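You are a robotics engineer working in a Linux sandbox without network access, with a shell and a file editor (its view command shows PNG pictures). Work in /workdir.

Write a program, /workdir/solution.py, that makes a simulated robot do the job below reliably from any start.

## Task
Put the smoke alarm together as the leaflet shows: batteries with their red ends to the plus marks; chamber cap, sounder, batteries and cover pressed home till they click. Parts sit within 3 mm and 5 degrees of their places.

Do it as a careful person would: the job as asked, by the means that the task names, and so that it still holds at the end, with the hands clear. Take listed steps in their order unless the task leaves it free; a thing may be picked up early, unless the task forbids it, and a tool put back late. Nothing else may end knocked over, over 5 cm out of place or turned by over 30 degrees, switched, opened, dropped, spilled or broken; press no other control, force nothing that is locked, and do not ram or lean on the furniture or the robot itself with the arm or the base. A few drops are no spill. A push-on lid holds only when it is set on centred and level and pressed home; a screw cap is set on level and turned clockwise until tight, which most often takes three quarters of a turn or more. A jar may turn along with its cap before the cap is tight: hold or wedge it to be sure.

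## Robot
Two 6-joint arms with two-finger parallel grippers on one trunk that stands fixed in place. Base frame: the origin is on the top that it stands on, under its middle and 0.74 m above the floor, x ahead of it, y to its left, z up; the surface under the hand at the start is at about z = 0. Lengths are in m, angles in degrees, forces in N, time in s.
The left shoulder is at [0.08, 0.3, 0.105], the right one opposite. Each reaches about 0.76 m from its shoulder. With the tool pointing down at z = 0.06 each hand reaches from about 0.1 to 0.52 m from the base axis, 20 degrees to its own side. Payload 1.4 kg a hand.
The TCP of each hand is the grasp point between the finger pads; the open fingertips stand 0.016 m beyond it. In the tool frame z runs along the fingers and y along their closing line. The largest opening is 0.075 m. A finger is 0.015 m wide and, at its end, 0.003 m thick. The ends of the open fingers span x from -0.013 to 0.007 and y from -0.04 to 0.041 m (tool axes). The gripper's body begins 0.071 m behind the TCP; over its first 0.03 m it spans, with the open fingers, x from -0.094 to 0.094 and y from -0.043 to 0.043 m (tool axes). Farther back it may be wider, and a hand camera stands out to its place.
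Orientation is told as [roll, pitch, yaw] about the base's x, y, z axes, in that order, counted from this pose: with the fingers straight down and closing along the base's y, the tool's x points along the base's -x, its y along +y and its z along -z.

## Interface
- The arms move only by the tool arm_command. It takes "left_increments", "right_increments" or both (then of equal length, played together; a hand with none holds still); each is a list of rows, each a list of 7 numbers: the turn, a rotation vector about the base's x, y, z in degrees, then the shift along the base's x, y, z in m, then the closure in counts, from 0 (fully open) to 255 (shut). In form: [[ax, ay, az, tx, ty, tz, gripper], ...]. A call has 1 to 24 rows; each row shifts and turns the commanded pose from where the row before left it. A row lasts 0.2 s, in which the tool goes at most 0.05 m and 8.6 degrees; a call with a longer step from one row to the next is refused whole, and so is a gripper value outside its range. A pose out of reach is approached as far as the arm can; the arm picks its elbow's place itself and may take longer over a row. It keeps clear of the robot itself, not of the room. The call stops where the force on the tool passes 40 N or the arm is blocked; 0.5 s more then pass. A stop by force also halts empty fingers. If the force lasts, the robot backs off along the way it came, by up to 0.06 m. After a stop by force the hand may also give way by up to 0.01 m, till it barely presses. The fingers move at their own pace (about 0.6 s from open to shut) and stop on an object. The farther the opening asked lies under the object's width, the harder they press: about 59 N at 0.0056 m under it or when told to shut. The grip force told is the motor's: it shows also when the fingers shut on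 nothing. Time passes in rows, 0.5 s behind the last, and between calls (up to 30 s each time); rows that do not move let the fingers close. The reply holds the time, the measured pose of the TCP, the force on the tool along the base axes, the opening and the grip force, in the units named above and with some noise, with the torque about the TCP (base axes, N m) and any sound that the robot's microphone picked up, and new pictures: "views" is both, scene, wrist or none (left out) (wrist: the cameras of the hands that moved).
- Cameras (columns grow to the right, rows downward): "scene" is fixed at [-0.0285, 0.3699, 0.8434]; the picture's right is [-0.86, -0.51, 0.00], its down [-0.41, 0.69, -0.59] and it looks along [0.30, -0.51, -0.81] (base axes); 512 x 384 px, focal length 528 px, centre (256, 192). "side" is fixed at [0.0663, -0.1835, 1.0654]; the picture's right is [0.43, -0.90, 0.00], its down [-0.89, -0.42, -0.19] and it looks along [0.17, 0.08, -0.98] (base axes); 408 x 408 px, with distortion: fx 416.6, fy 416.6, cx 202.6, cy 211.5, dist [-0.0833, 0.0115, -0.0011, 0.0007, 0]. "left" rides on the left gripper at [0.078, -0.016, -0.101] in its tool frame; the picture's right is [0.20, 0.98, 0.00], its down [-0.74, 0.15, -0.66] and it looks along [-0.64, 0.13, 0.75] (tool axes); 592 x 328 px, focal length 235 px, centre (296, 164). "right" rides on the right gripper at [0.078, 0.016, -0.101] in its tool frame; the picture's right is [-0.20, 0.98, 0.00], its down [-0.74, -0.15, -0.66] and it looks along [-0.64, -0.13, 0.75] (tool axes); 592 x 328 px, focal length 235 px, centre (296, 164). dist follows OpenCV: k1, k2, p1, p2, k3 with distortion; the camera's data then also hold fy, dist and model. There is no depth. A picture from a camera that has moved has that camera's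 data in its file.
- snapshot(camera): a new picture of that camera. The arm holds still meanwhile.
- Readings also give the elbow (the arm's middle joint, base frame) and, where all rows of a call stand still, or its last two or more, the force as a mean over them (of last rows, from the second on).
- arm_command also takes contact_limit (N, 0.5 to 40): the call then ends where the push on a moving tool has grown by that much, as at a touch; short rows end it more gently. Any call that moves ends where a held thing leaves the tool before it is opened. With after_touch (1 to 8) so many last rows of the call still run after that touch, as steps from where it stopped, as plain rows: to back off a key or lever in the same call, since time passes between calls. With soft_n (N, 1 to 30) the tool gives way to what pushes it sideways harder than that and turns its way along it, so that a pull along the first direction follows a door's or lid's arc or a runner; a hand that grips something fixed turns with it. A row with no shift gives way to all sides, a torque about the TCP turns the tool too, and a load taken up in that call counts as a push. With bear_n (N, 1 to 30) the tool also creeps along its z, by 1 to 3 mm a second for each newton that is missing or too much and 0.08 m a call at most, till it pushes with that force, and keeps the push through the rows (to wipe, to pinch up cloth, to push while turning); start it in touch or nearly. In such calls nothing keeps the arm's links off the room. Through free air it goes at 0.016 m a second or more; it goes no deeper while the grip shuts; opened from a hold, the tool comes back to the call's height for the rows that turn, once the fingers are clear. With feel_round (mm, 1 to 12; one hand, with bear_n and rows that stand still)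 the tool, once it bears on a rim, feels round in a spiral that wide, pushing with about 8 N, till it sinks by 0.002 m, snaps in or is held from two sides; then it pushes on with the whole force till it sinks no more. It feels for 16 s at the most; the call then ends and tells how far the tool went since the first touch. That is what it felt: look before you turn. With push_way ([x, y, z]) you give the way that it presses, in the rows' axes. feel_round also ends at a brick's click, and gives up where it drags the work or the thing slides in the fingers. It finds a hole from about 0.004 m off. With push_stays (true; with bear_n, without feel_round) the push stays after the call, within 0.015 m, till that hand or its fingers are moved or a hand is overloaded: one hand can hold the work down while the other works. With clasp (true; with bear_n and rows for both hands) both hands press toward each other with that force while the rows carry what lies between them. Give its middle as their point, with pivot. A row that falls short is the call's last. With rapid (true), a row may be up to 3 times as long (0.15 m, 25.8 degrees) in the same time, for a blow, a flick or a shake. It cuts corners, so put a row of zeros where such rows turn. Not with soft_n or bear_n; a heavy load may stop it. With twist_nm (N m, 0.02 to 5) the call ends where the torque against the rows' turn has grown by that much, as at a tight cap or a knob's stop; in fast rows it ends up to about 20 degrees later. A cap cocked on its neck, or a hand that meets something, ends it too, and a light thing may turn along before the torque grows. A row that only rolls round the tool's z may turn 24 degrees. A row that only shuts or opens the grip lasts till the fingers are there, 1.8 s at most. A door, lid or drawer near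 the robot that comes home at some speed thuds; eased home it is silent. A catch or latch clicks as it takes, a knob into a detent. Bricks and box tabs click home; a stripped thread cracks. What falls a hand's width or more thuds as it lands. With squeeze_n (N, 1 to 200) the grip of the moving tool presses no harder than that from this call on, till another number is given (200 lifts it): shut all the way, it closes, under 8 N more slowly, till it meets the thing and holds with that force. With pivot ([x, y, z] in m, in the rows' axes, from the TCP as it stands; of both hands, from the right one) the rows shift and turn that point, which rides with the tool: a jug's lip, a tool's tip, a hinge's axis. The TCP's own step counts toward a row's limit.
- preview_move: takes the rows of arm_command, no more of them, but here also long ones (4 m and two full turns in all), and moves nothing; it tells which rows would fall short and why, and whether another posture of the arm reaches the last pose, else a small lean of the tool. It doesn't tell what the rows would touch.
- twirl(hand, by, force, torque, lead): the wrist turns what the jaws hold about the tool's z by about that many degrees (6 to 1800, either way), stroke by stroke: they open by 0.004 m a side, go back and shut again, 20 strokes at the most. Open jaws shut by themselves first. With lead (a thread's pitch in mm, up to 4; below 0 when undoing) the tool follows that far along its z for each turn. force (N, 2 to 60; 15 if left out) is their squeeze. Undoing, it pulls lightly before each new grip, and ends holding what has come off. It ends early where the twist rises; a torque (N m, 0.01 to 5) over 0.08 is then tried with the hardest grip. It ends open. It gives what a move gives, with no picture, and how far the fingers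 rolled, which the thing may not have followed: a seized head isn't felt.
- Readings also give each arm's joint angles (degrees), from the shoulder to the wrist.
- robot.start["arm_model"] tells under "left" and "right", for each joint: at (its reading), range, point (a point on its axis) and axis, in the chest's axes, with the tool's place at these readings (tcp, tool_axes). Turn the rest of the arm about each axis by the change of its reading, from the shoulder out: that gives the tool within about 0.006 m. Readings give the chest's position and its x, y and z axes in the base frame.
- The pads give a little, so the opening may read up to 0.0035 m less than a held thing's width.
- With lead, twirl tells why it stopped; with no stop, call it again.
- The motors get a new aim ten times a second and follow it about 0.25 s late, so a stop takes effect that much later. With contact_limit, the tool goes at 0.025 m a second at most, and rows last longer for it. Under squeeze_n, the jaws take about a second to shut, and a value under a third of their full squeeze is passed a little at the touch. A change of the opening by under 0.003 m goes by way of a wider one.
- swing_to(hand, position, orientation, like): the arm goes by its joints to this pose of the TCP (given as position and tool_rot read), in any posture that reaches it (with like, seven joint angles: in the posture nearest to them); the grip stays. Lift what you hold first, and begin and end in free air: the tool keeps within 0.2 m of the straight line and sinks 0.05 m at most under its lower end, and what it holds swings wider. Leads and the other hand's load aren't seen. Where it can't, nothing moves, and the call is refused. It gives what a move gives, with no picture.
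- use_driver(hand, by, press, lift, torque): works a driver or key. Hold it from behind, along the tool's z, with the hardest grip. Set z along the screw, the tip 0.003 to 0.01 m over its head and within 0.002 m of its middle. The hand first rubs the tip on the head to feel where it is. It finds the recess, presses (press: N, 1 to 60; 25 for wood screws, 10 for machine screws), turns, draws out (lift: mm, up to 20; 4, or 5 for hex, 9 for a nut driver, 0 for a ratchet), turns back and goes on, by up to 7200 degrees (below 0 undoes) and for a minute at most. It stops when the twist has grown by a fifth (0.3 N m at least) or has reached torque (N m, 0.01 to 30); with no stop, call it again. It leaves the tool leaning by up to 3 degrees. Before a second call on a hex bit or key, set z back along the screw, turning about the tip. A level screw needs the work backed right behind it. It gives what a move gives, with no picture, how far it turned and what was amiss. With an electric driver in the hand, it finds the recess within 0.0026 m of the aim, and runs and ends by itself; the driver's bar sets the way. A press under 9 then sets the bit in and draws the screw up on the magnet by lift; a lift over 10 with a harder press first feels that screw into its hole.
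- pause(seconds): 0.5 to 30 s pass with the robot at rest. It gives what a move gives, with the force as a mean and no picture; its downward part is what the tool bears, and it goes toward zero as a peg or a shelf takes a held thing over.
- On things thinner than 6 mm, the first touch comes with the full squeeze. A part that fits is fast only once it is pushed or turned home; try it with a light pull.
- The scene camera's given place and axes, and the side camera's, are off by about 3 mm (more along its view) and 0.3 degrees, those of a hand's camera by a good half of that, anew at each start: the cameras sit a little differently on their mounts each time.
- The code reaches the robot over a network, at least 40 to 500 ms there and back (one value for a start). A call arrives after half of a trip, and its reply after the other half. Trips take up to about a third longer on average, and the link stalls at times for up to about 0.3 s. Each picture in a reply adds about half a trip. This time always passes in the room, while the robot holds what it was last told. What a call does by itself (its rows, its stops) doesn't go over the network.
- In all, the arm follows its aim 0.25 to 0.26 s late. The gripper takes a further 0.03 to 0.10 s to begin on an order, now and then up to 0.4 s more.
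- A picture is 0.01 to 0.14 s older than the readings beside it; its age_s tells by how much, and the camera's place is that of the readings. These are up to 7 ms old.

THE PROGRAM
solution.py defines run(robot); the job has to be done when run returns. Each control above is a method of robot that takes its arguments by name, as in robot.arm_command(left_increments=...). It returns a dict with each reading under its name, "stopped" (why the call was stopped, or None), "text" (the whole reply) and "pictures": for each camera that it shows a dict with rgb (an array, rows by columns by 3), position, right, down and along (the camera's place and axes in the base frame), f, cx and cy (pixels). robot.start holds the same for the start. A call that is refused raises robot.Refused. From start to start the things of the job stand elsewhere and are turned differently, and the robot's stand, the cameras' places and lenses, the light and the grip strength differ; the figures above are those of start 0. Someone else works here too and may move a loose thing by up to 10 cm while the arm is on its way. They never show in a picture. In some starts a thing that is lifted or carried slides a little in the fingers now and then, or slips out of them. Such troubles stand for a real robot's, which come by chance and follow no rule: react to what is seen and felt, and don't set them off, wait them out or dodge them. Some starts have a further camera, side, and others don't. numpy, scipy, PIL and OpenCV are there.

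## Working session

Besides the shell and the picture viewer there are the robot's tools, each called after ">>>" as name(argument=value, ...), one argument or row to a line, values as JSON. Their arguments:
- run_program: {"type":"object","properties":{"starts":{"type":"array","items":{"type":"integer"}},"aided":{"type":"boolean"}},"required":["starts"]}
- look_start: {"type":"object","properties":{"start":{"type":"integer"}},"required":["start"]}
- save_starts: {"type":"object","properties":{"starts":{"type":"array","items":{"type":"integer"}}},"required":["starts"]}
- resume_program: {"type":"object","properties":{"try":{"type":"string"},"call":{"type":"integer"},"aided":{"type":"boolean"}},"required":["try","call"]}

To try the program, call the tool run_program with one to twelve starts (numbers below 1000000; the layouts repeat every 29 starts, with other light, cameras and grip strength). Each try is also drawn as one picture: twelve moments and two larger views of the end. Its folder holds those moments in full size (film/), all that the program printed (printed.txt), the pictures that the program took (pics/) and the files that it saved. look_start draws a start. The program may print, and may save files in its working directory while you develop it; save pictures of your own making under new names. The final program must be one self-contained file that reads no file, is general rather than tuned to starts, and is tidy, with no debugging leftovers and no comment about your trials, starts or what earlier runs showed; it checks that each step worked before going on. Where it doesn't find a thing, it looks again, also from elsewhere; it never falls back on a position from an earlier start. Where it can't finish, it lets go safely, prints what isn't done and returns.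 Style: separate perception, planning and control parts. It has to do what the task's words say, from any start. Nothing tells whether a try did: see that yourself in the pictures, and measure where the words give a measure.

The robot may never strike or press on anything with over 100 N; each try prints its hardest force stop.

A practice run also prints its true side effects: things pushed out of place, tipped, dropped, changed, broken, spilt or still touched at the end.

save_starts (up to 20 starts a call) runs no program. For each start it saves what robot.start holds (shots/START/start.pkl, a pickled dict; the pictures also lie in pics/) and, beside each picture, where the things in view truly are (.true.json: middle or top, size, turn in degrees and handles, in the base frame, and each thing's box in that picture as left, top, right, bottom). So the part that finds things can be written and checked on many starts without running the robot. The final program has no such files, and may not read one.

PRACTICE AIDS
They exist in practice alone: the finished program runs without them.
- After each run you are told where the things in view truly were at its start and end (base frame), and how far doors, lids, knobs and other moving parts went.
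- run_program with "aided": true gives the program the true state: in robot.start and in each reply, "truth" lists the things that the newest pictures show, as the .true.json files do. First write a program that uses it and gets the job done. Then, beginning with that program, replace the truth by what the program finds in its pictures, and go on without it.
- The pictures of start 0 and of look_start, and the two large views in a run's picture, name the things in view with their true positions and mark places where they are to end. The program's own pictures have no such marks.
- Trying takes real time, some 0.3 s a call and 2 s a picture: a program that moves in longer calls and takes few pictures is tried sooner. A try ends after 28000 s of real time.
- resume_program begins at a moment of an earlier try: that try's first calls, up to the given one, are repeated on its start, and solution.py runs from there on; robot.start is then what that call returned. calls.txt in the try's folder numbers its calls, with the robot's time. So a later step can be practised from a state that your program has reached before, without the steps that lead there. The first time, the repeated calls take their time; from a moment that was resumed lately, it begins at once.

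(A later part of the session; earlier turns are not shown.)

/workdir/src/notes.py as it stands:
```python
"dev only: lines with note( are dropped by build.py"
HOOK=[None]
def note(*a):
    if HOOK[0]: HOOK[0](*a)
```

View /workdir/tmp/a.png

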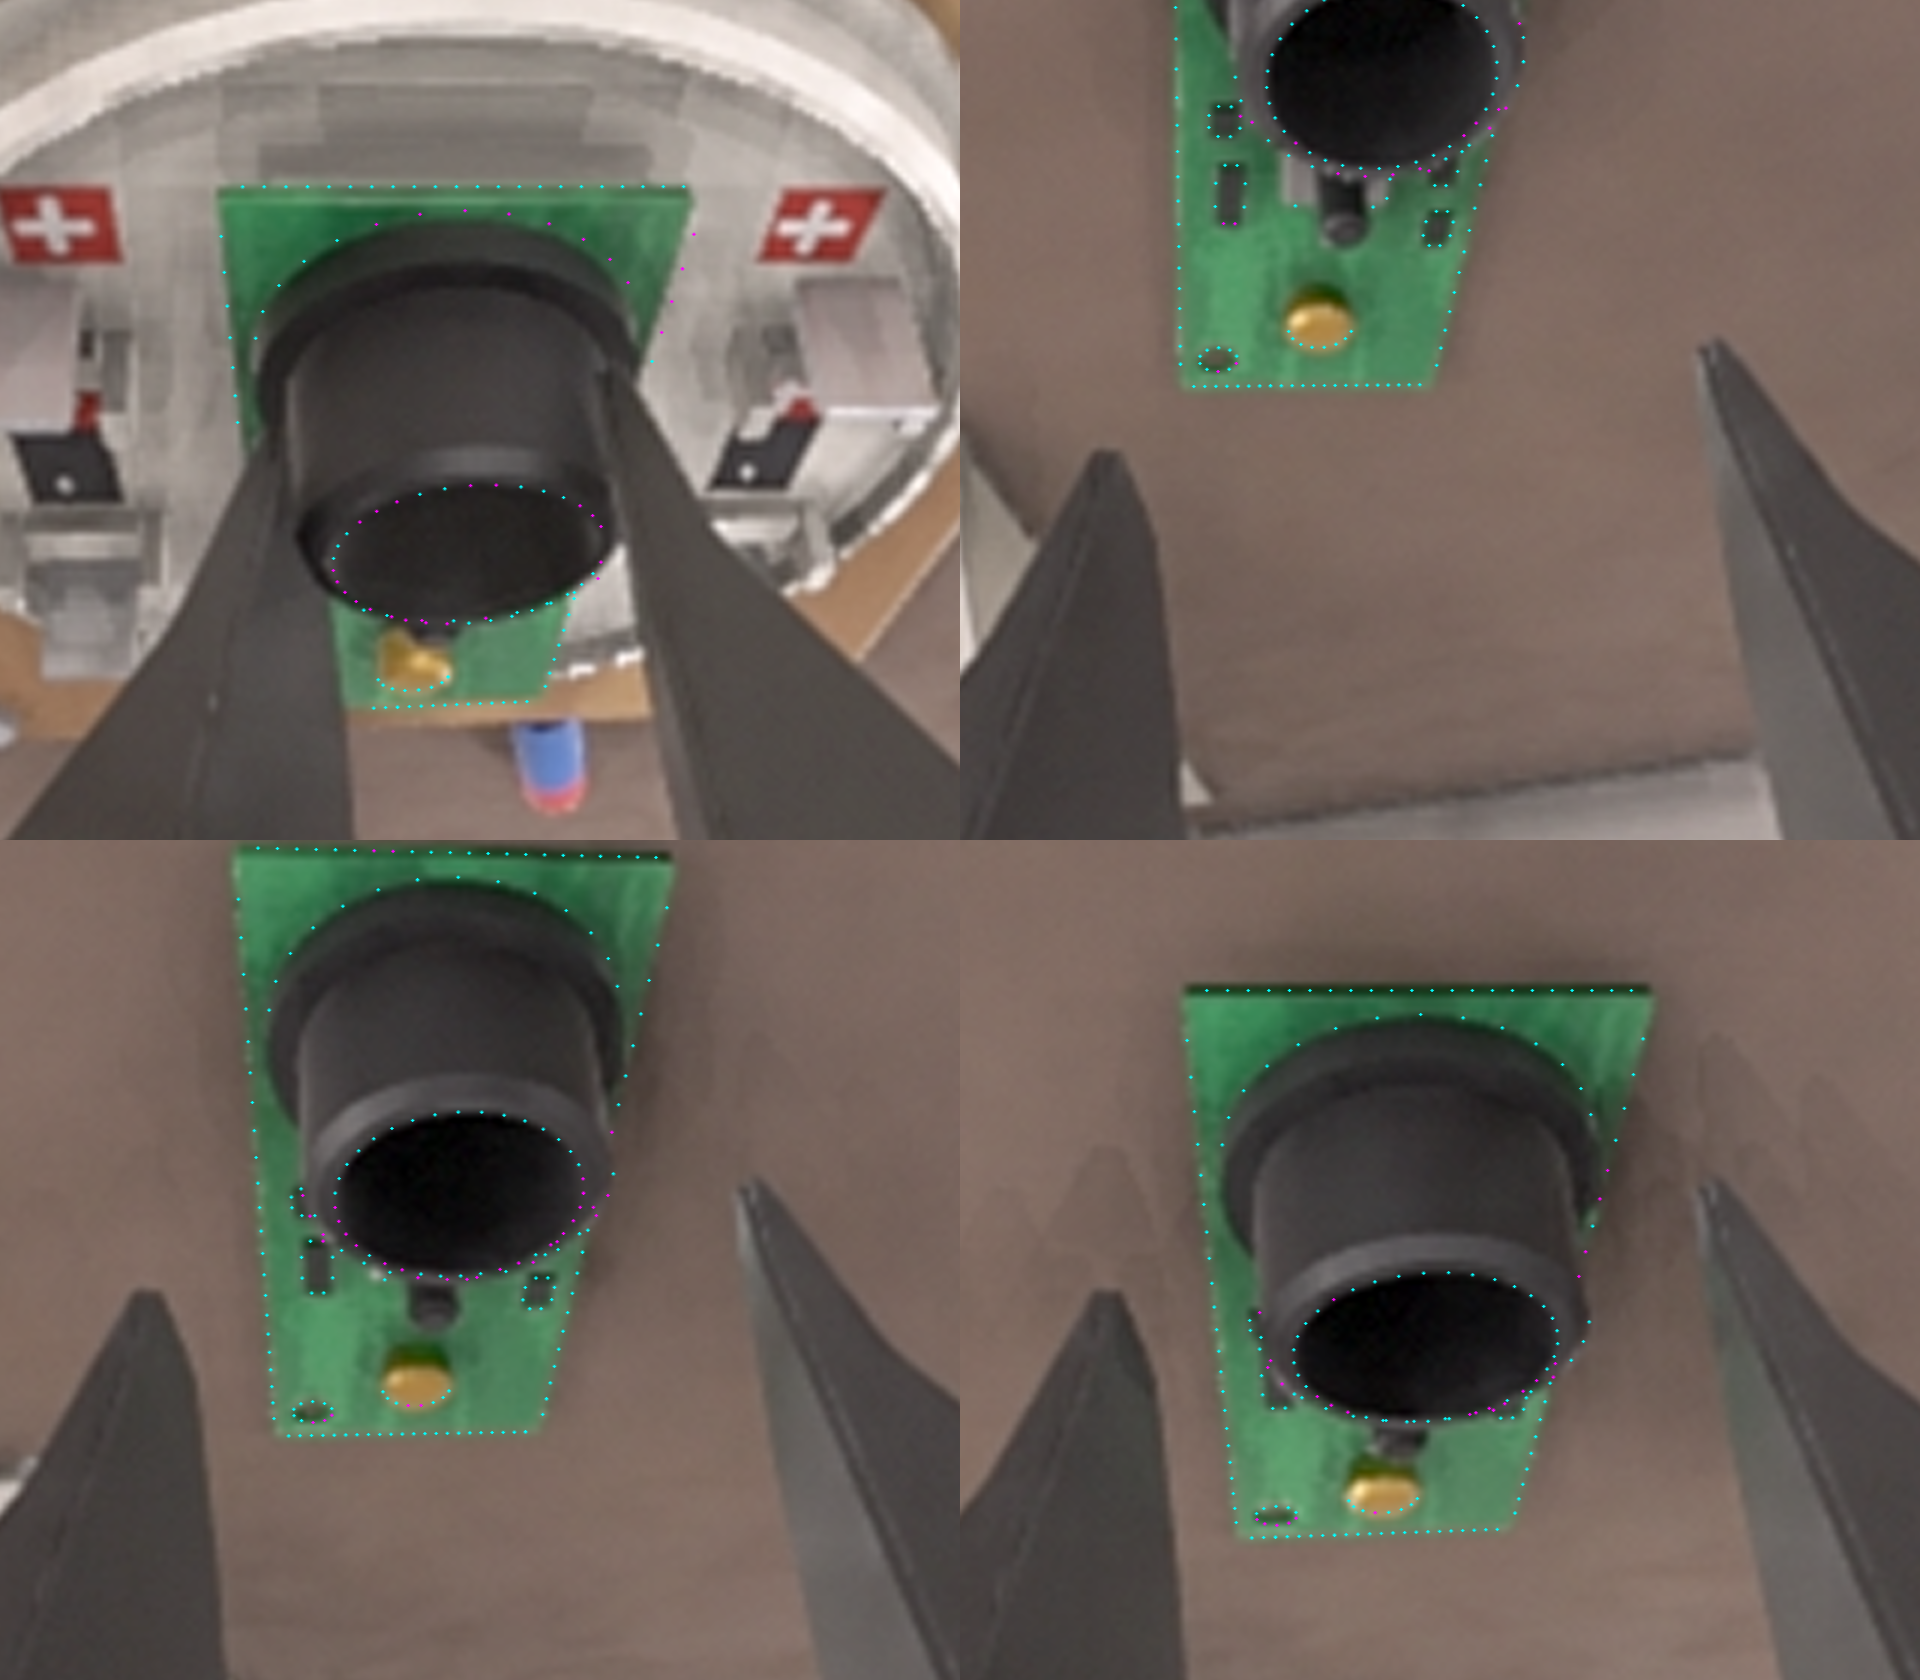

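```bash
cd /workdir; wc -l src/*.py; ls runs | tail -20
```

```text
  270 src/a_geometry.py
  270 src/b_things.py
  411 src/c_perception.py
  372 src/d_planning.py
  184 src/e_control.py
  327 src/f_job.py
    4 src/notes.py
 1838 total
014_start4
015_start1
015_start10
015_start15
015_start4
016_start4
017_start10
017_start4
018_start0
018_start10
018_start20
018_start25
019_start12
019_start25
019_start4
019_start7
020_start12
021_start12
022_start12
023_start12
```

```bash
cd /workdir; cat src/f_job.py
```

```text
from e_control import *  # BUILD-DROP
from notes import note  # BUILD-DROP


# =============================================================================
# The job
# =============================================================================

# Where a part is tried, relative to its seat, until it goes in.
PROBES = ((0, 0), (0, 0), (1.5, 0), (-1.5, 0), (0, 1.5), (0, -1.5))
ATTEMPTS = 14


class Job:
    def __init__(self, robot):
        self.robot, self.bench = robot, Bench([Arm(robot, name) for name in SIDES])
        self.main = self.working = self.plan = None

    # ---- getting about

    def travel(self, arm, goal):
        arm.follow(plan_route(self.bench, arm, goal, 14 if arm.sightings else 22))

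    def draw_in(self, arm):
        """Pulls a hand straight back toward its shoulder, through room that the arm already takes up."""
        reach = turn(Z, arm.side * arm.joints[0]) @ shift(150, 0, 150) @ tool_down(0, 0)
        arm.follow([[arm.joints, np.r_[arm.solve(shift(*shoulder(arm.side)[:2]) @ reach)[:5], arm.joints[5]]]])
        arm.home = arm.joints

    def park(self, arm):
        """Folds an arm up where it is in the least way."""
        bearing, radius = (axis.ravel() for axis in np.meshgrid(np.arange(-45, 46, 15), (170, 200, 230)))
        tools = shift(*shoulder(arm.side)[:2]) @ turn(Z, arm.side * bearing) @ shift(radius - 44, 0, 130) @ DOWN
        joints = arm.solve(tools)
        merit = np.minimum(self.bench.clearance(arm, joints), 30) - 0.1 * np.abs(bearing + 15) - 0.02 * radius
        self.travel(arm, joints[np.argmax(np.where(joint_room(joints) > 3, merit, -999))])
        arm.home = arm.joints

    def hand_over(self, arm):
        """Makes room for an arm by parking the other, and calibrates it before its first use."""
        if self.working not in (None, arm):
            self.park(self.working)
        self.working = arm
        if not arm.calibrated:
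            self.calibrate(arm)

    # ---- looking

    def fixed_views(self):
        blockers = ROBOT_FEET + [solid for arm in self.bench.arms for solid in arm.solids()]
        views = [View(self.robot.snapshot(camera=name)["pictures"][name], blockers=blockers)
                 for name in self.robot.start["pictures"] if name not in SIDES]
        return views if self.bench.base is None else [aligned(view, self.bench.base) for view in views]

    def wrist_view(self, arm):
        others = [solid for other in self.bench.arms if other is not arm for solid in other.solids()]
        return arm.look().behind(arm.solids()[:1] + others)

    def find_base(self):
        """Looks for the base with the fixed cameras and, if need be, by turning the hand cameras about."""
        base, views = find_base(self.fixed_views()), []
        for spin in (0, -50, 50):
            for arm in self.bench.arms if base is None else []:
                arm.follow([[arm.joints, np.r_[arm.joints[:5], spin]]])
                views.append(self.wrist_view(arm))
            if base is None:
                base = find_base(views + self.fixed_views())
        if base is None:
            raise Setback("the base of the alarm cannot be seen")
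        return base

    def calibrate(self, arm):
        """Looks at the base from several sides to learn where the hand and its camera truly are."""
        bench = self.bench
        target = apply(bench.base, (0, 0, FLOOR))
        views, visited = [], []
        arm.grip(OPENING)
        while len(arm.sightings) < 4 or not views:
            options = viewpoints(bench, arm, target, (190, 230, 280, 350, 450), 15 if arm.sightings else 30)
            if len(views) > 8 or not len(options):
                raise Setback("the %s camera cannot make out the base" % arm.name)
            self.travel(arm, next_viewpoint(arm, options, target, visited))
            views.append(self.wrist_view(arm))
            visited.append(arm.joints)
            camera = sight(views[-1], bench.assembly(), bench.base, 8 if arm.sightings else 25)
            if camera is not None:
                arm.sightings.append((arm.joints, inv(camera) @ bench.base))
                arm.calibrate_joints(bench.base)
        arm.calibrate_mount(views)
        arm.calibrate_joints(bench.base)
        arm.calibrated = True
        note("calibrated", arm.name, arm.errors)
        bench.take_stock([view.seen_from(arm.tool_at(joints) @ arm.mount) for view, joints in zip(views, visited)])

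    def seek(self, item):
        """Looks for an item with all cameras, from ever new places, until it shows."""
        bench, spots = self.bench, table_spots(self.bench)
        weights = 1 + sum(30 * np.exp(-(norm((spots - miss[:3, 3])[:, :2], axis=1) / 130) ** 2) for miss in item.misses[-1:]) + 0 * spots[:, X]
        arms = sorted(bench.arms, key=lambda arm: arm is not self.working)
        bench.take_stock(self.fixed_views())
        for arm in [arms[0]] * 4 + [arms[1]] * 3:
            if item.T is None:
                self.hand_over(arm)
            if item.T is None:
                arm.grip(OPENING)
                self.travel(arm, lookout(bench, arm, spots, weights))
                bench.take_stock([self.wrist_view(arm)] + self.fixed_views())
                weights = weights * np.where(in_sight(bench, arm, arm.joints, spots), 0.05, 1)
                note("stock", "seek")
        if item.T is None:
            raise Setback("the %s cannot be found" % item.thing.name)

    def close_look(self, item, view, doubt):
        """Corrects the pose of a loose part from a view at close range."""
        T, share = locate(view.behind(self.bench.solids(item)), item.thing, item.T, doubt)
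        note("look", item, view, T, share)
        if share < 0.45:
            item.lose(item.T)
            self.bench.take_stock([view])
            raise Surprise("the %s is not where it was" % item.thing.name)
        item.T, item.doubt = T, 3

    def check_hold(self, arm, view):
        """Measures how the part sits in the fingers."""
        T, share = locate_held(View(view.picture, arm.mount, hand_solids(arm.opening)), arm.item.thing, arm.held)
        note("hold", arm, view, T, share)
        if share > 0.65:
            arm.hold(arm.item, T)

    def take_bearings(self, arm):
        """Ties the arm's model to the base as the camera sees it, and checks on what the hand holds."""
        view = arm.look()
        if arm.item:
            self.check_hold(arm, view)
            view = view.behind(placed(arm.item.thing.solids, arm.tool @ arm.held))
        camera = sight(view, self.bench.assembly(), self.bench.base, 3)
        note("bearings", arm, view, camera)
        if camera is None:
            return view
        arm.anchor(camera)
        return view.seen_from(camera)

    # ---- handling parts

    def pick(self, plan):
        arm, item, part, grip = plan.arm, plan.item, plan.item.thing, plan.grip
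        item.T = plan.start
        arm.grip(plan.opening)
        self.travel(arm, leaning(arm, shift(z=CRUISE + 4 - grip.tips[Z]) @ item.T @ grip.T))
        view = self.wrist_view(arm)
        item.doubt += 5
        self.bench.take_stock([view])
        note("stock", "hover")
        if distance(item.T, plan.start) > 30 or norm(gap(item.T, plan.start)[3:]) > 30:
            raise Surprise("the %s lies otherwise than thought" % part.name)
        self.close_look(item, view, 10)
        if not still_possible(self.bench, plan):
            raise Surprise("there is no room for the hand at the %s" % part.name)
        arm.step(arm.tool_at(leaning(arm, shift(z=part.height + 6 - grip.tips[Z]) @ item.T @ grip.T)))
        self.close_look(item, arm.look(), 3)
        arm.step(shift(z=2) @ item.T @ grip.T)
        self.close_look(item, arm.look(), 1.5)
        arm.settle(item.T @ grip.T, 0.7)
        arm.grip(0)
        if abs(arm.opening + 1.6 - grip.width) > 2.5:
            raise Setback("the hand missed the %s" % part.name)
        plan.start, item.T = item.T @ grip.swing, None
        arm.hold(item, inv(arm.tool) @ plan.start)
        arm.step(arm.tool_at(leaning(arm, shift(z=18) @ arm.tool)))
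        self.check_hold(arm, arm.look())

    def release(self, plan):
        arm, item = plan.arm, plan.item
        item.T, item.trust, item.doubt = arm.tool @ arm.held, 0.9, 6
        arm.hold(None, None)
        arm.grip(min(plan.grip.width + 7, OPENING))
        arm.step(arm.tool_at(leaning(arm, shift(z=item.thing.height + 12 - plan.grip.tips[Z]) @ arm.tool)))

    def height(self, arm, goal):
        return (inv(goal) @ arm.tool @ arm.held)[Z, 3]

    def lower(self, arm, goal, last):
        """Lowers the held part over a goal until it rests on something or is down to the last height."""
        stalls = 0
        while stalls < 2 and self.height(arm, goal) > last:
            before = self.height(arm, goal)
            arm.step(shift(z=before - 2.5) @ goal @ inv(arm.held), force=2 * stalls)
            stalls = stalls + 1 if before - self.height(arm, goal) < 0.7 else 0
            note("lower", arm, goal)

    def press(self, arm, seat):
        """Presses ever harder until there has been a click, and then once more."""
        for force in range(6, 35, 4):
            clicked = arm.clicks
            arm.step(shift(z=self.height(arm, seat) - 1) @ seat @ inv(arm.held), force=force)
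            note("press %d" % force, arm, seat)
            if clicked:
                break
        arm.step(arm.tool, force=1)

    def set_down(self, plan, goal):
        arm = plan.arm
        self.travel(arm, leaning(arm, shift(z=14) @ goal @ inv(arm.held)))
        self.check_hold(arm, arm.look())
        self.lower(arm, goal, -12)
        self.release(plan)
        plan.item.T = standing(*goal[:2, 3], heading(goal[:3, X]))

    def insert(self, plan):
        arm, item, part, seat = plan.arm, plan.item, plan.item.thing, plan.goal
        hovers = leaning(arm, shift(z=np.arange(part.lead_in + 12, 95, 4)) @ seat @ inv(arm.held))
        self.travel(arm, hovers[np.argmax(self.bench.clearance(arm, hovers) > 7)])
        self.take_bearings(arm)
        arm.clicks = 0
        for aside in PROBES:
            goal = shift(*aside) @ seat
            arm.step(shift(z=part.lead_in + 4) @ goal @ inv(arm.held))
            self.take_bearings(arm)
            arm.settle(shift(z=part.lead_in + 2) @ goal @ inv(arm.held), 0.4, 3)
            self.lower(arm, goal, -6 if part.clicks else 2)
            self.take_bearings(arm)
            if part.clicks and (arm.clicks or self.height(arm, seat) < part.catch):
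                self.press(arm, seat)
                self.take_bearings(arm)
            note("seated", arm, seat)
            if arm.clicks if part.clicks else self.height(arm, seat) < part.catch:
                break
        else:
            raise Setback("the %s does not go in" % part.name)
        item.fitted = True
        self.release(plan)
        item.T = seat
        view = self.take_bearings(arm).behind(self.bench.solids(item) if part is SCREEN else [])
        T, share = locate_seated(view, part, seat)
        note("look", item, view, T, share)
        if part is CIRCUIT:
            item.T = T

    def recover(self):
        """After a setback: opens a hand that holds nothing, and puts a held part back where it lay."""
        plan, self.plan = self.plan, None
        if plan is None:
            return
        arm = plan.arm
        arm.rest()
        if arm.item and not arm.emptied:
            self.plan = plan
            self.set_down(plan, plan.start)
        elif arm.item:
            plan.item.lose(arm.tool @ arm.held)
            arm.hold(None, None)
        if arm.closure == 255:
            arm.grip(plan.opening)
        self.plan = None

    # ---- the steps

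    def prepare(self):
        for arm in self.bench.arms:
            self.draw_in(arm)
        self.bench.base = self.find_base()
        self.bench.take_stock(self.fixed_views())
        note("stock", "first")
        self.main = min(self.bench.arms, key=lambda arm: norm(shoulder(arm.side) - self.bench.base[:3, 3]))

    def advance(self, part, seat):
        """Takes a part to its seat or nearer to it. Returns whether it has been fitted."""
        self.recover()
        self.hand_over(self.working or self.main)
        item = min((item for item in self.bench.items if item.thing is part and not item.fitted),
                   key=lambda item: np.inf if item.T is None else distance(item.T, seat))
        if item.T is None:
            self.seek(item)
        plan = plan_next(self.bench, self.main, item, seat)
        if not plan.arm.calibrated:
            self.hand_over(plan.arm)
            return False
        self.hand_over(plan.arm)
        self.plan = plan
        note("plan", plan)
        try:
            self.pick(plan)
            if plan.final:
                self.insert(plan)
            else:
                self.set_down(plan, plan.goal)
        except Setback as setback:
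            if not isinstance(setback, Surprise):
                item.failures.append(plan.arm.solve((plan.goal if plan.arm.item else plan.start) @ plan.grip.T))
            raise
        self.plan = None
        return item.fitted

    def install(self, part, host, place):
        count = len(self.bench.fitted())
        for _ in range(ATTEMPTS):
            try:
                self.advance(part, self.bench.seat(host, place))
            except Setback as setback:
                print("Setback: %s." % setback)
                note("Setback:", setback)
            if len(self.bench.fitted()) > count:
                return
        raise Setback("the %s could not be fitted" % part.name)

    def finish(self):
        """Lets go of whatever is held and takes the hand clear."""
        for _ in range(3):
            try:
                self.recover()
                return self.working and self.park(self.working)
            except Setback as setback:
                print("Setback: %s." % setback)


def run(robot):
    job = Job(robot)
    try:
        job.prepare()
        for step in STEPS:
            job.install(*step)
        print("The smoke alarm is assembled.")
    except Setback as setback:
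        left = [part.name for part, _, _ in STEPS[len(job.bench.fitted()):]]
        print("Stopped: %s. Not fitted: %s." % (setback, ", ".join(left)))
    finally:
        job.finish()
```

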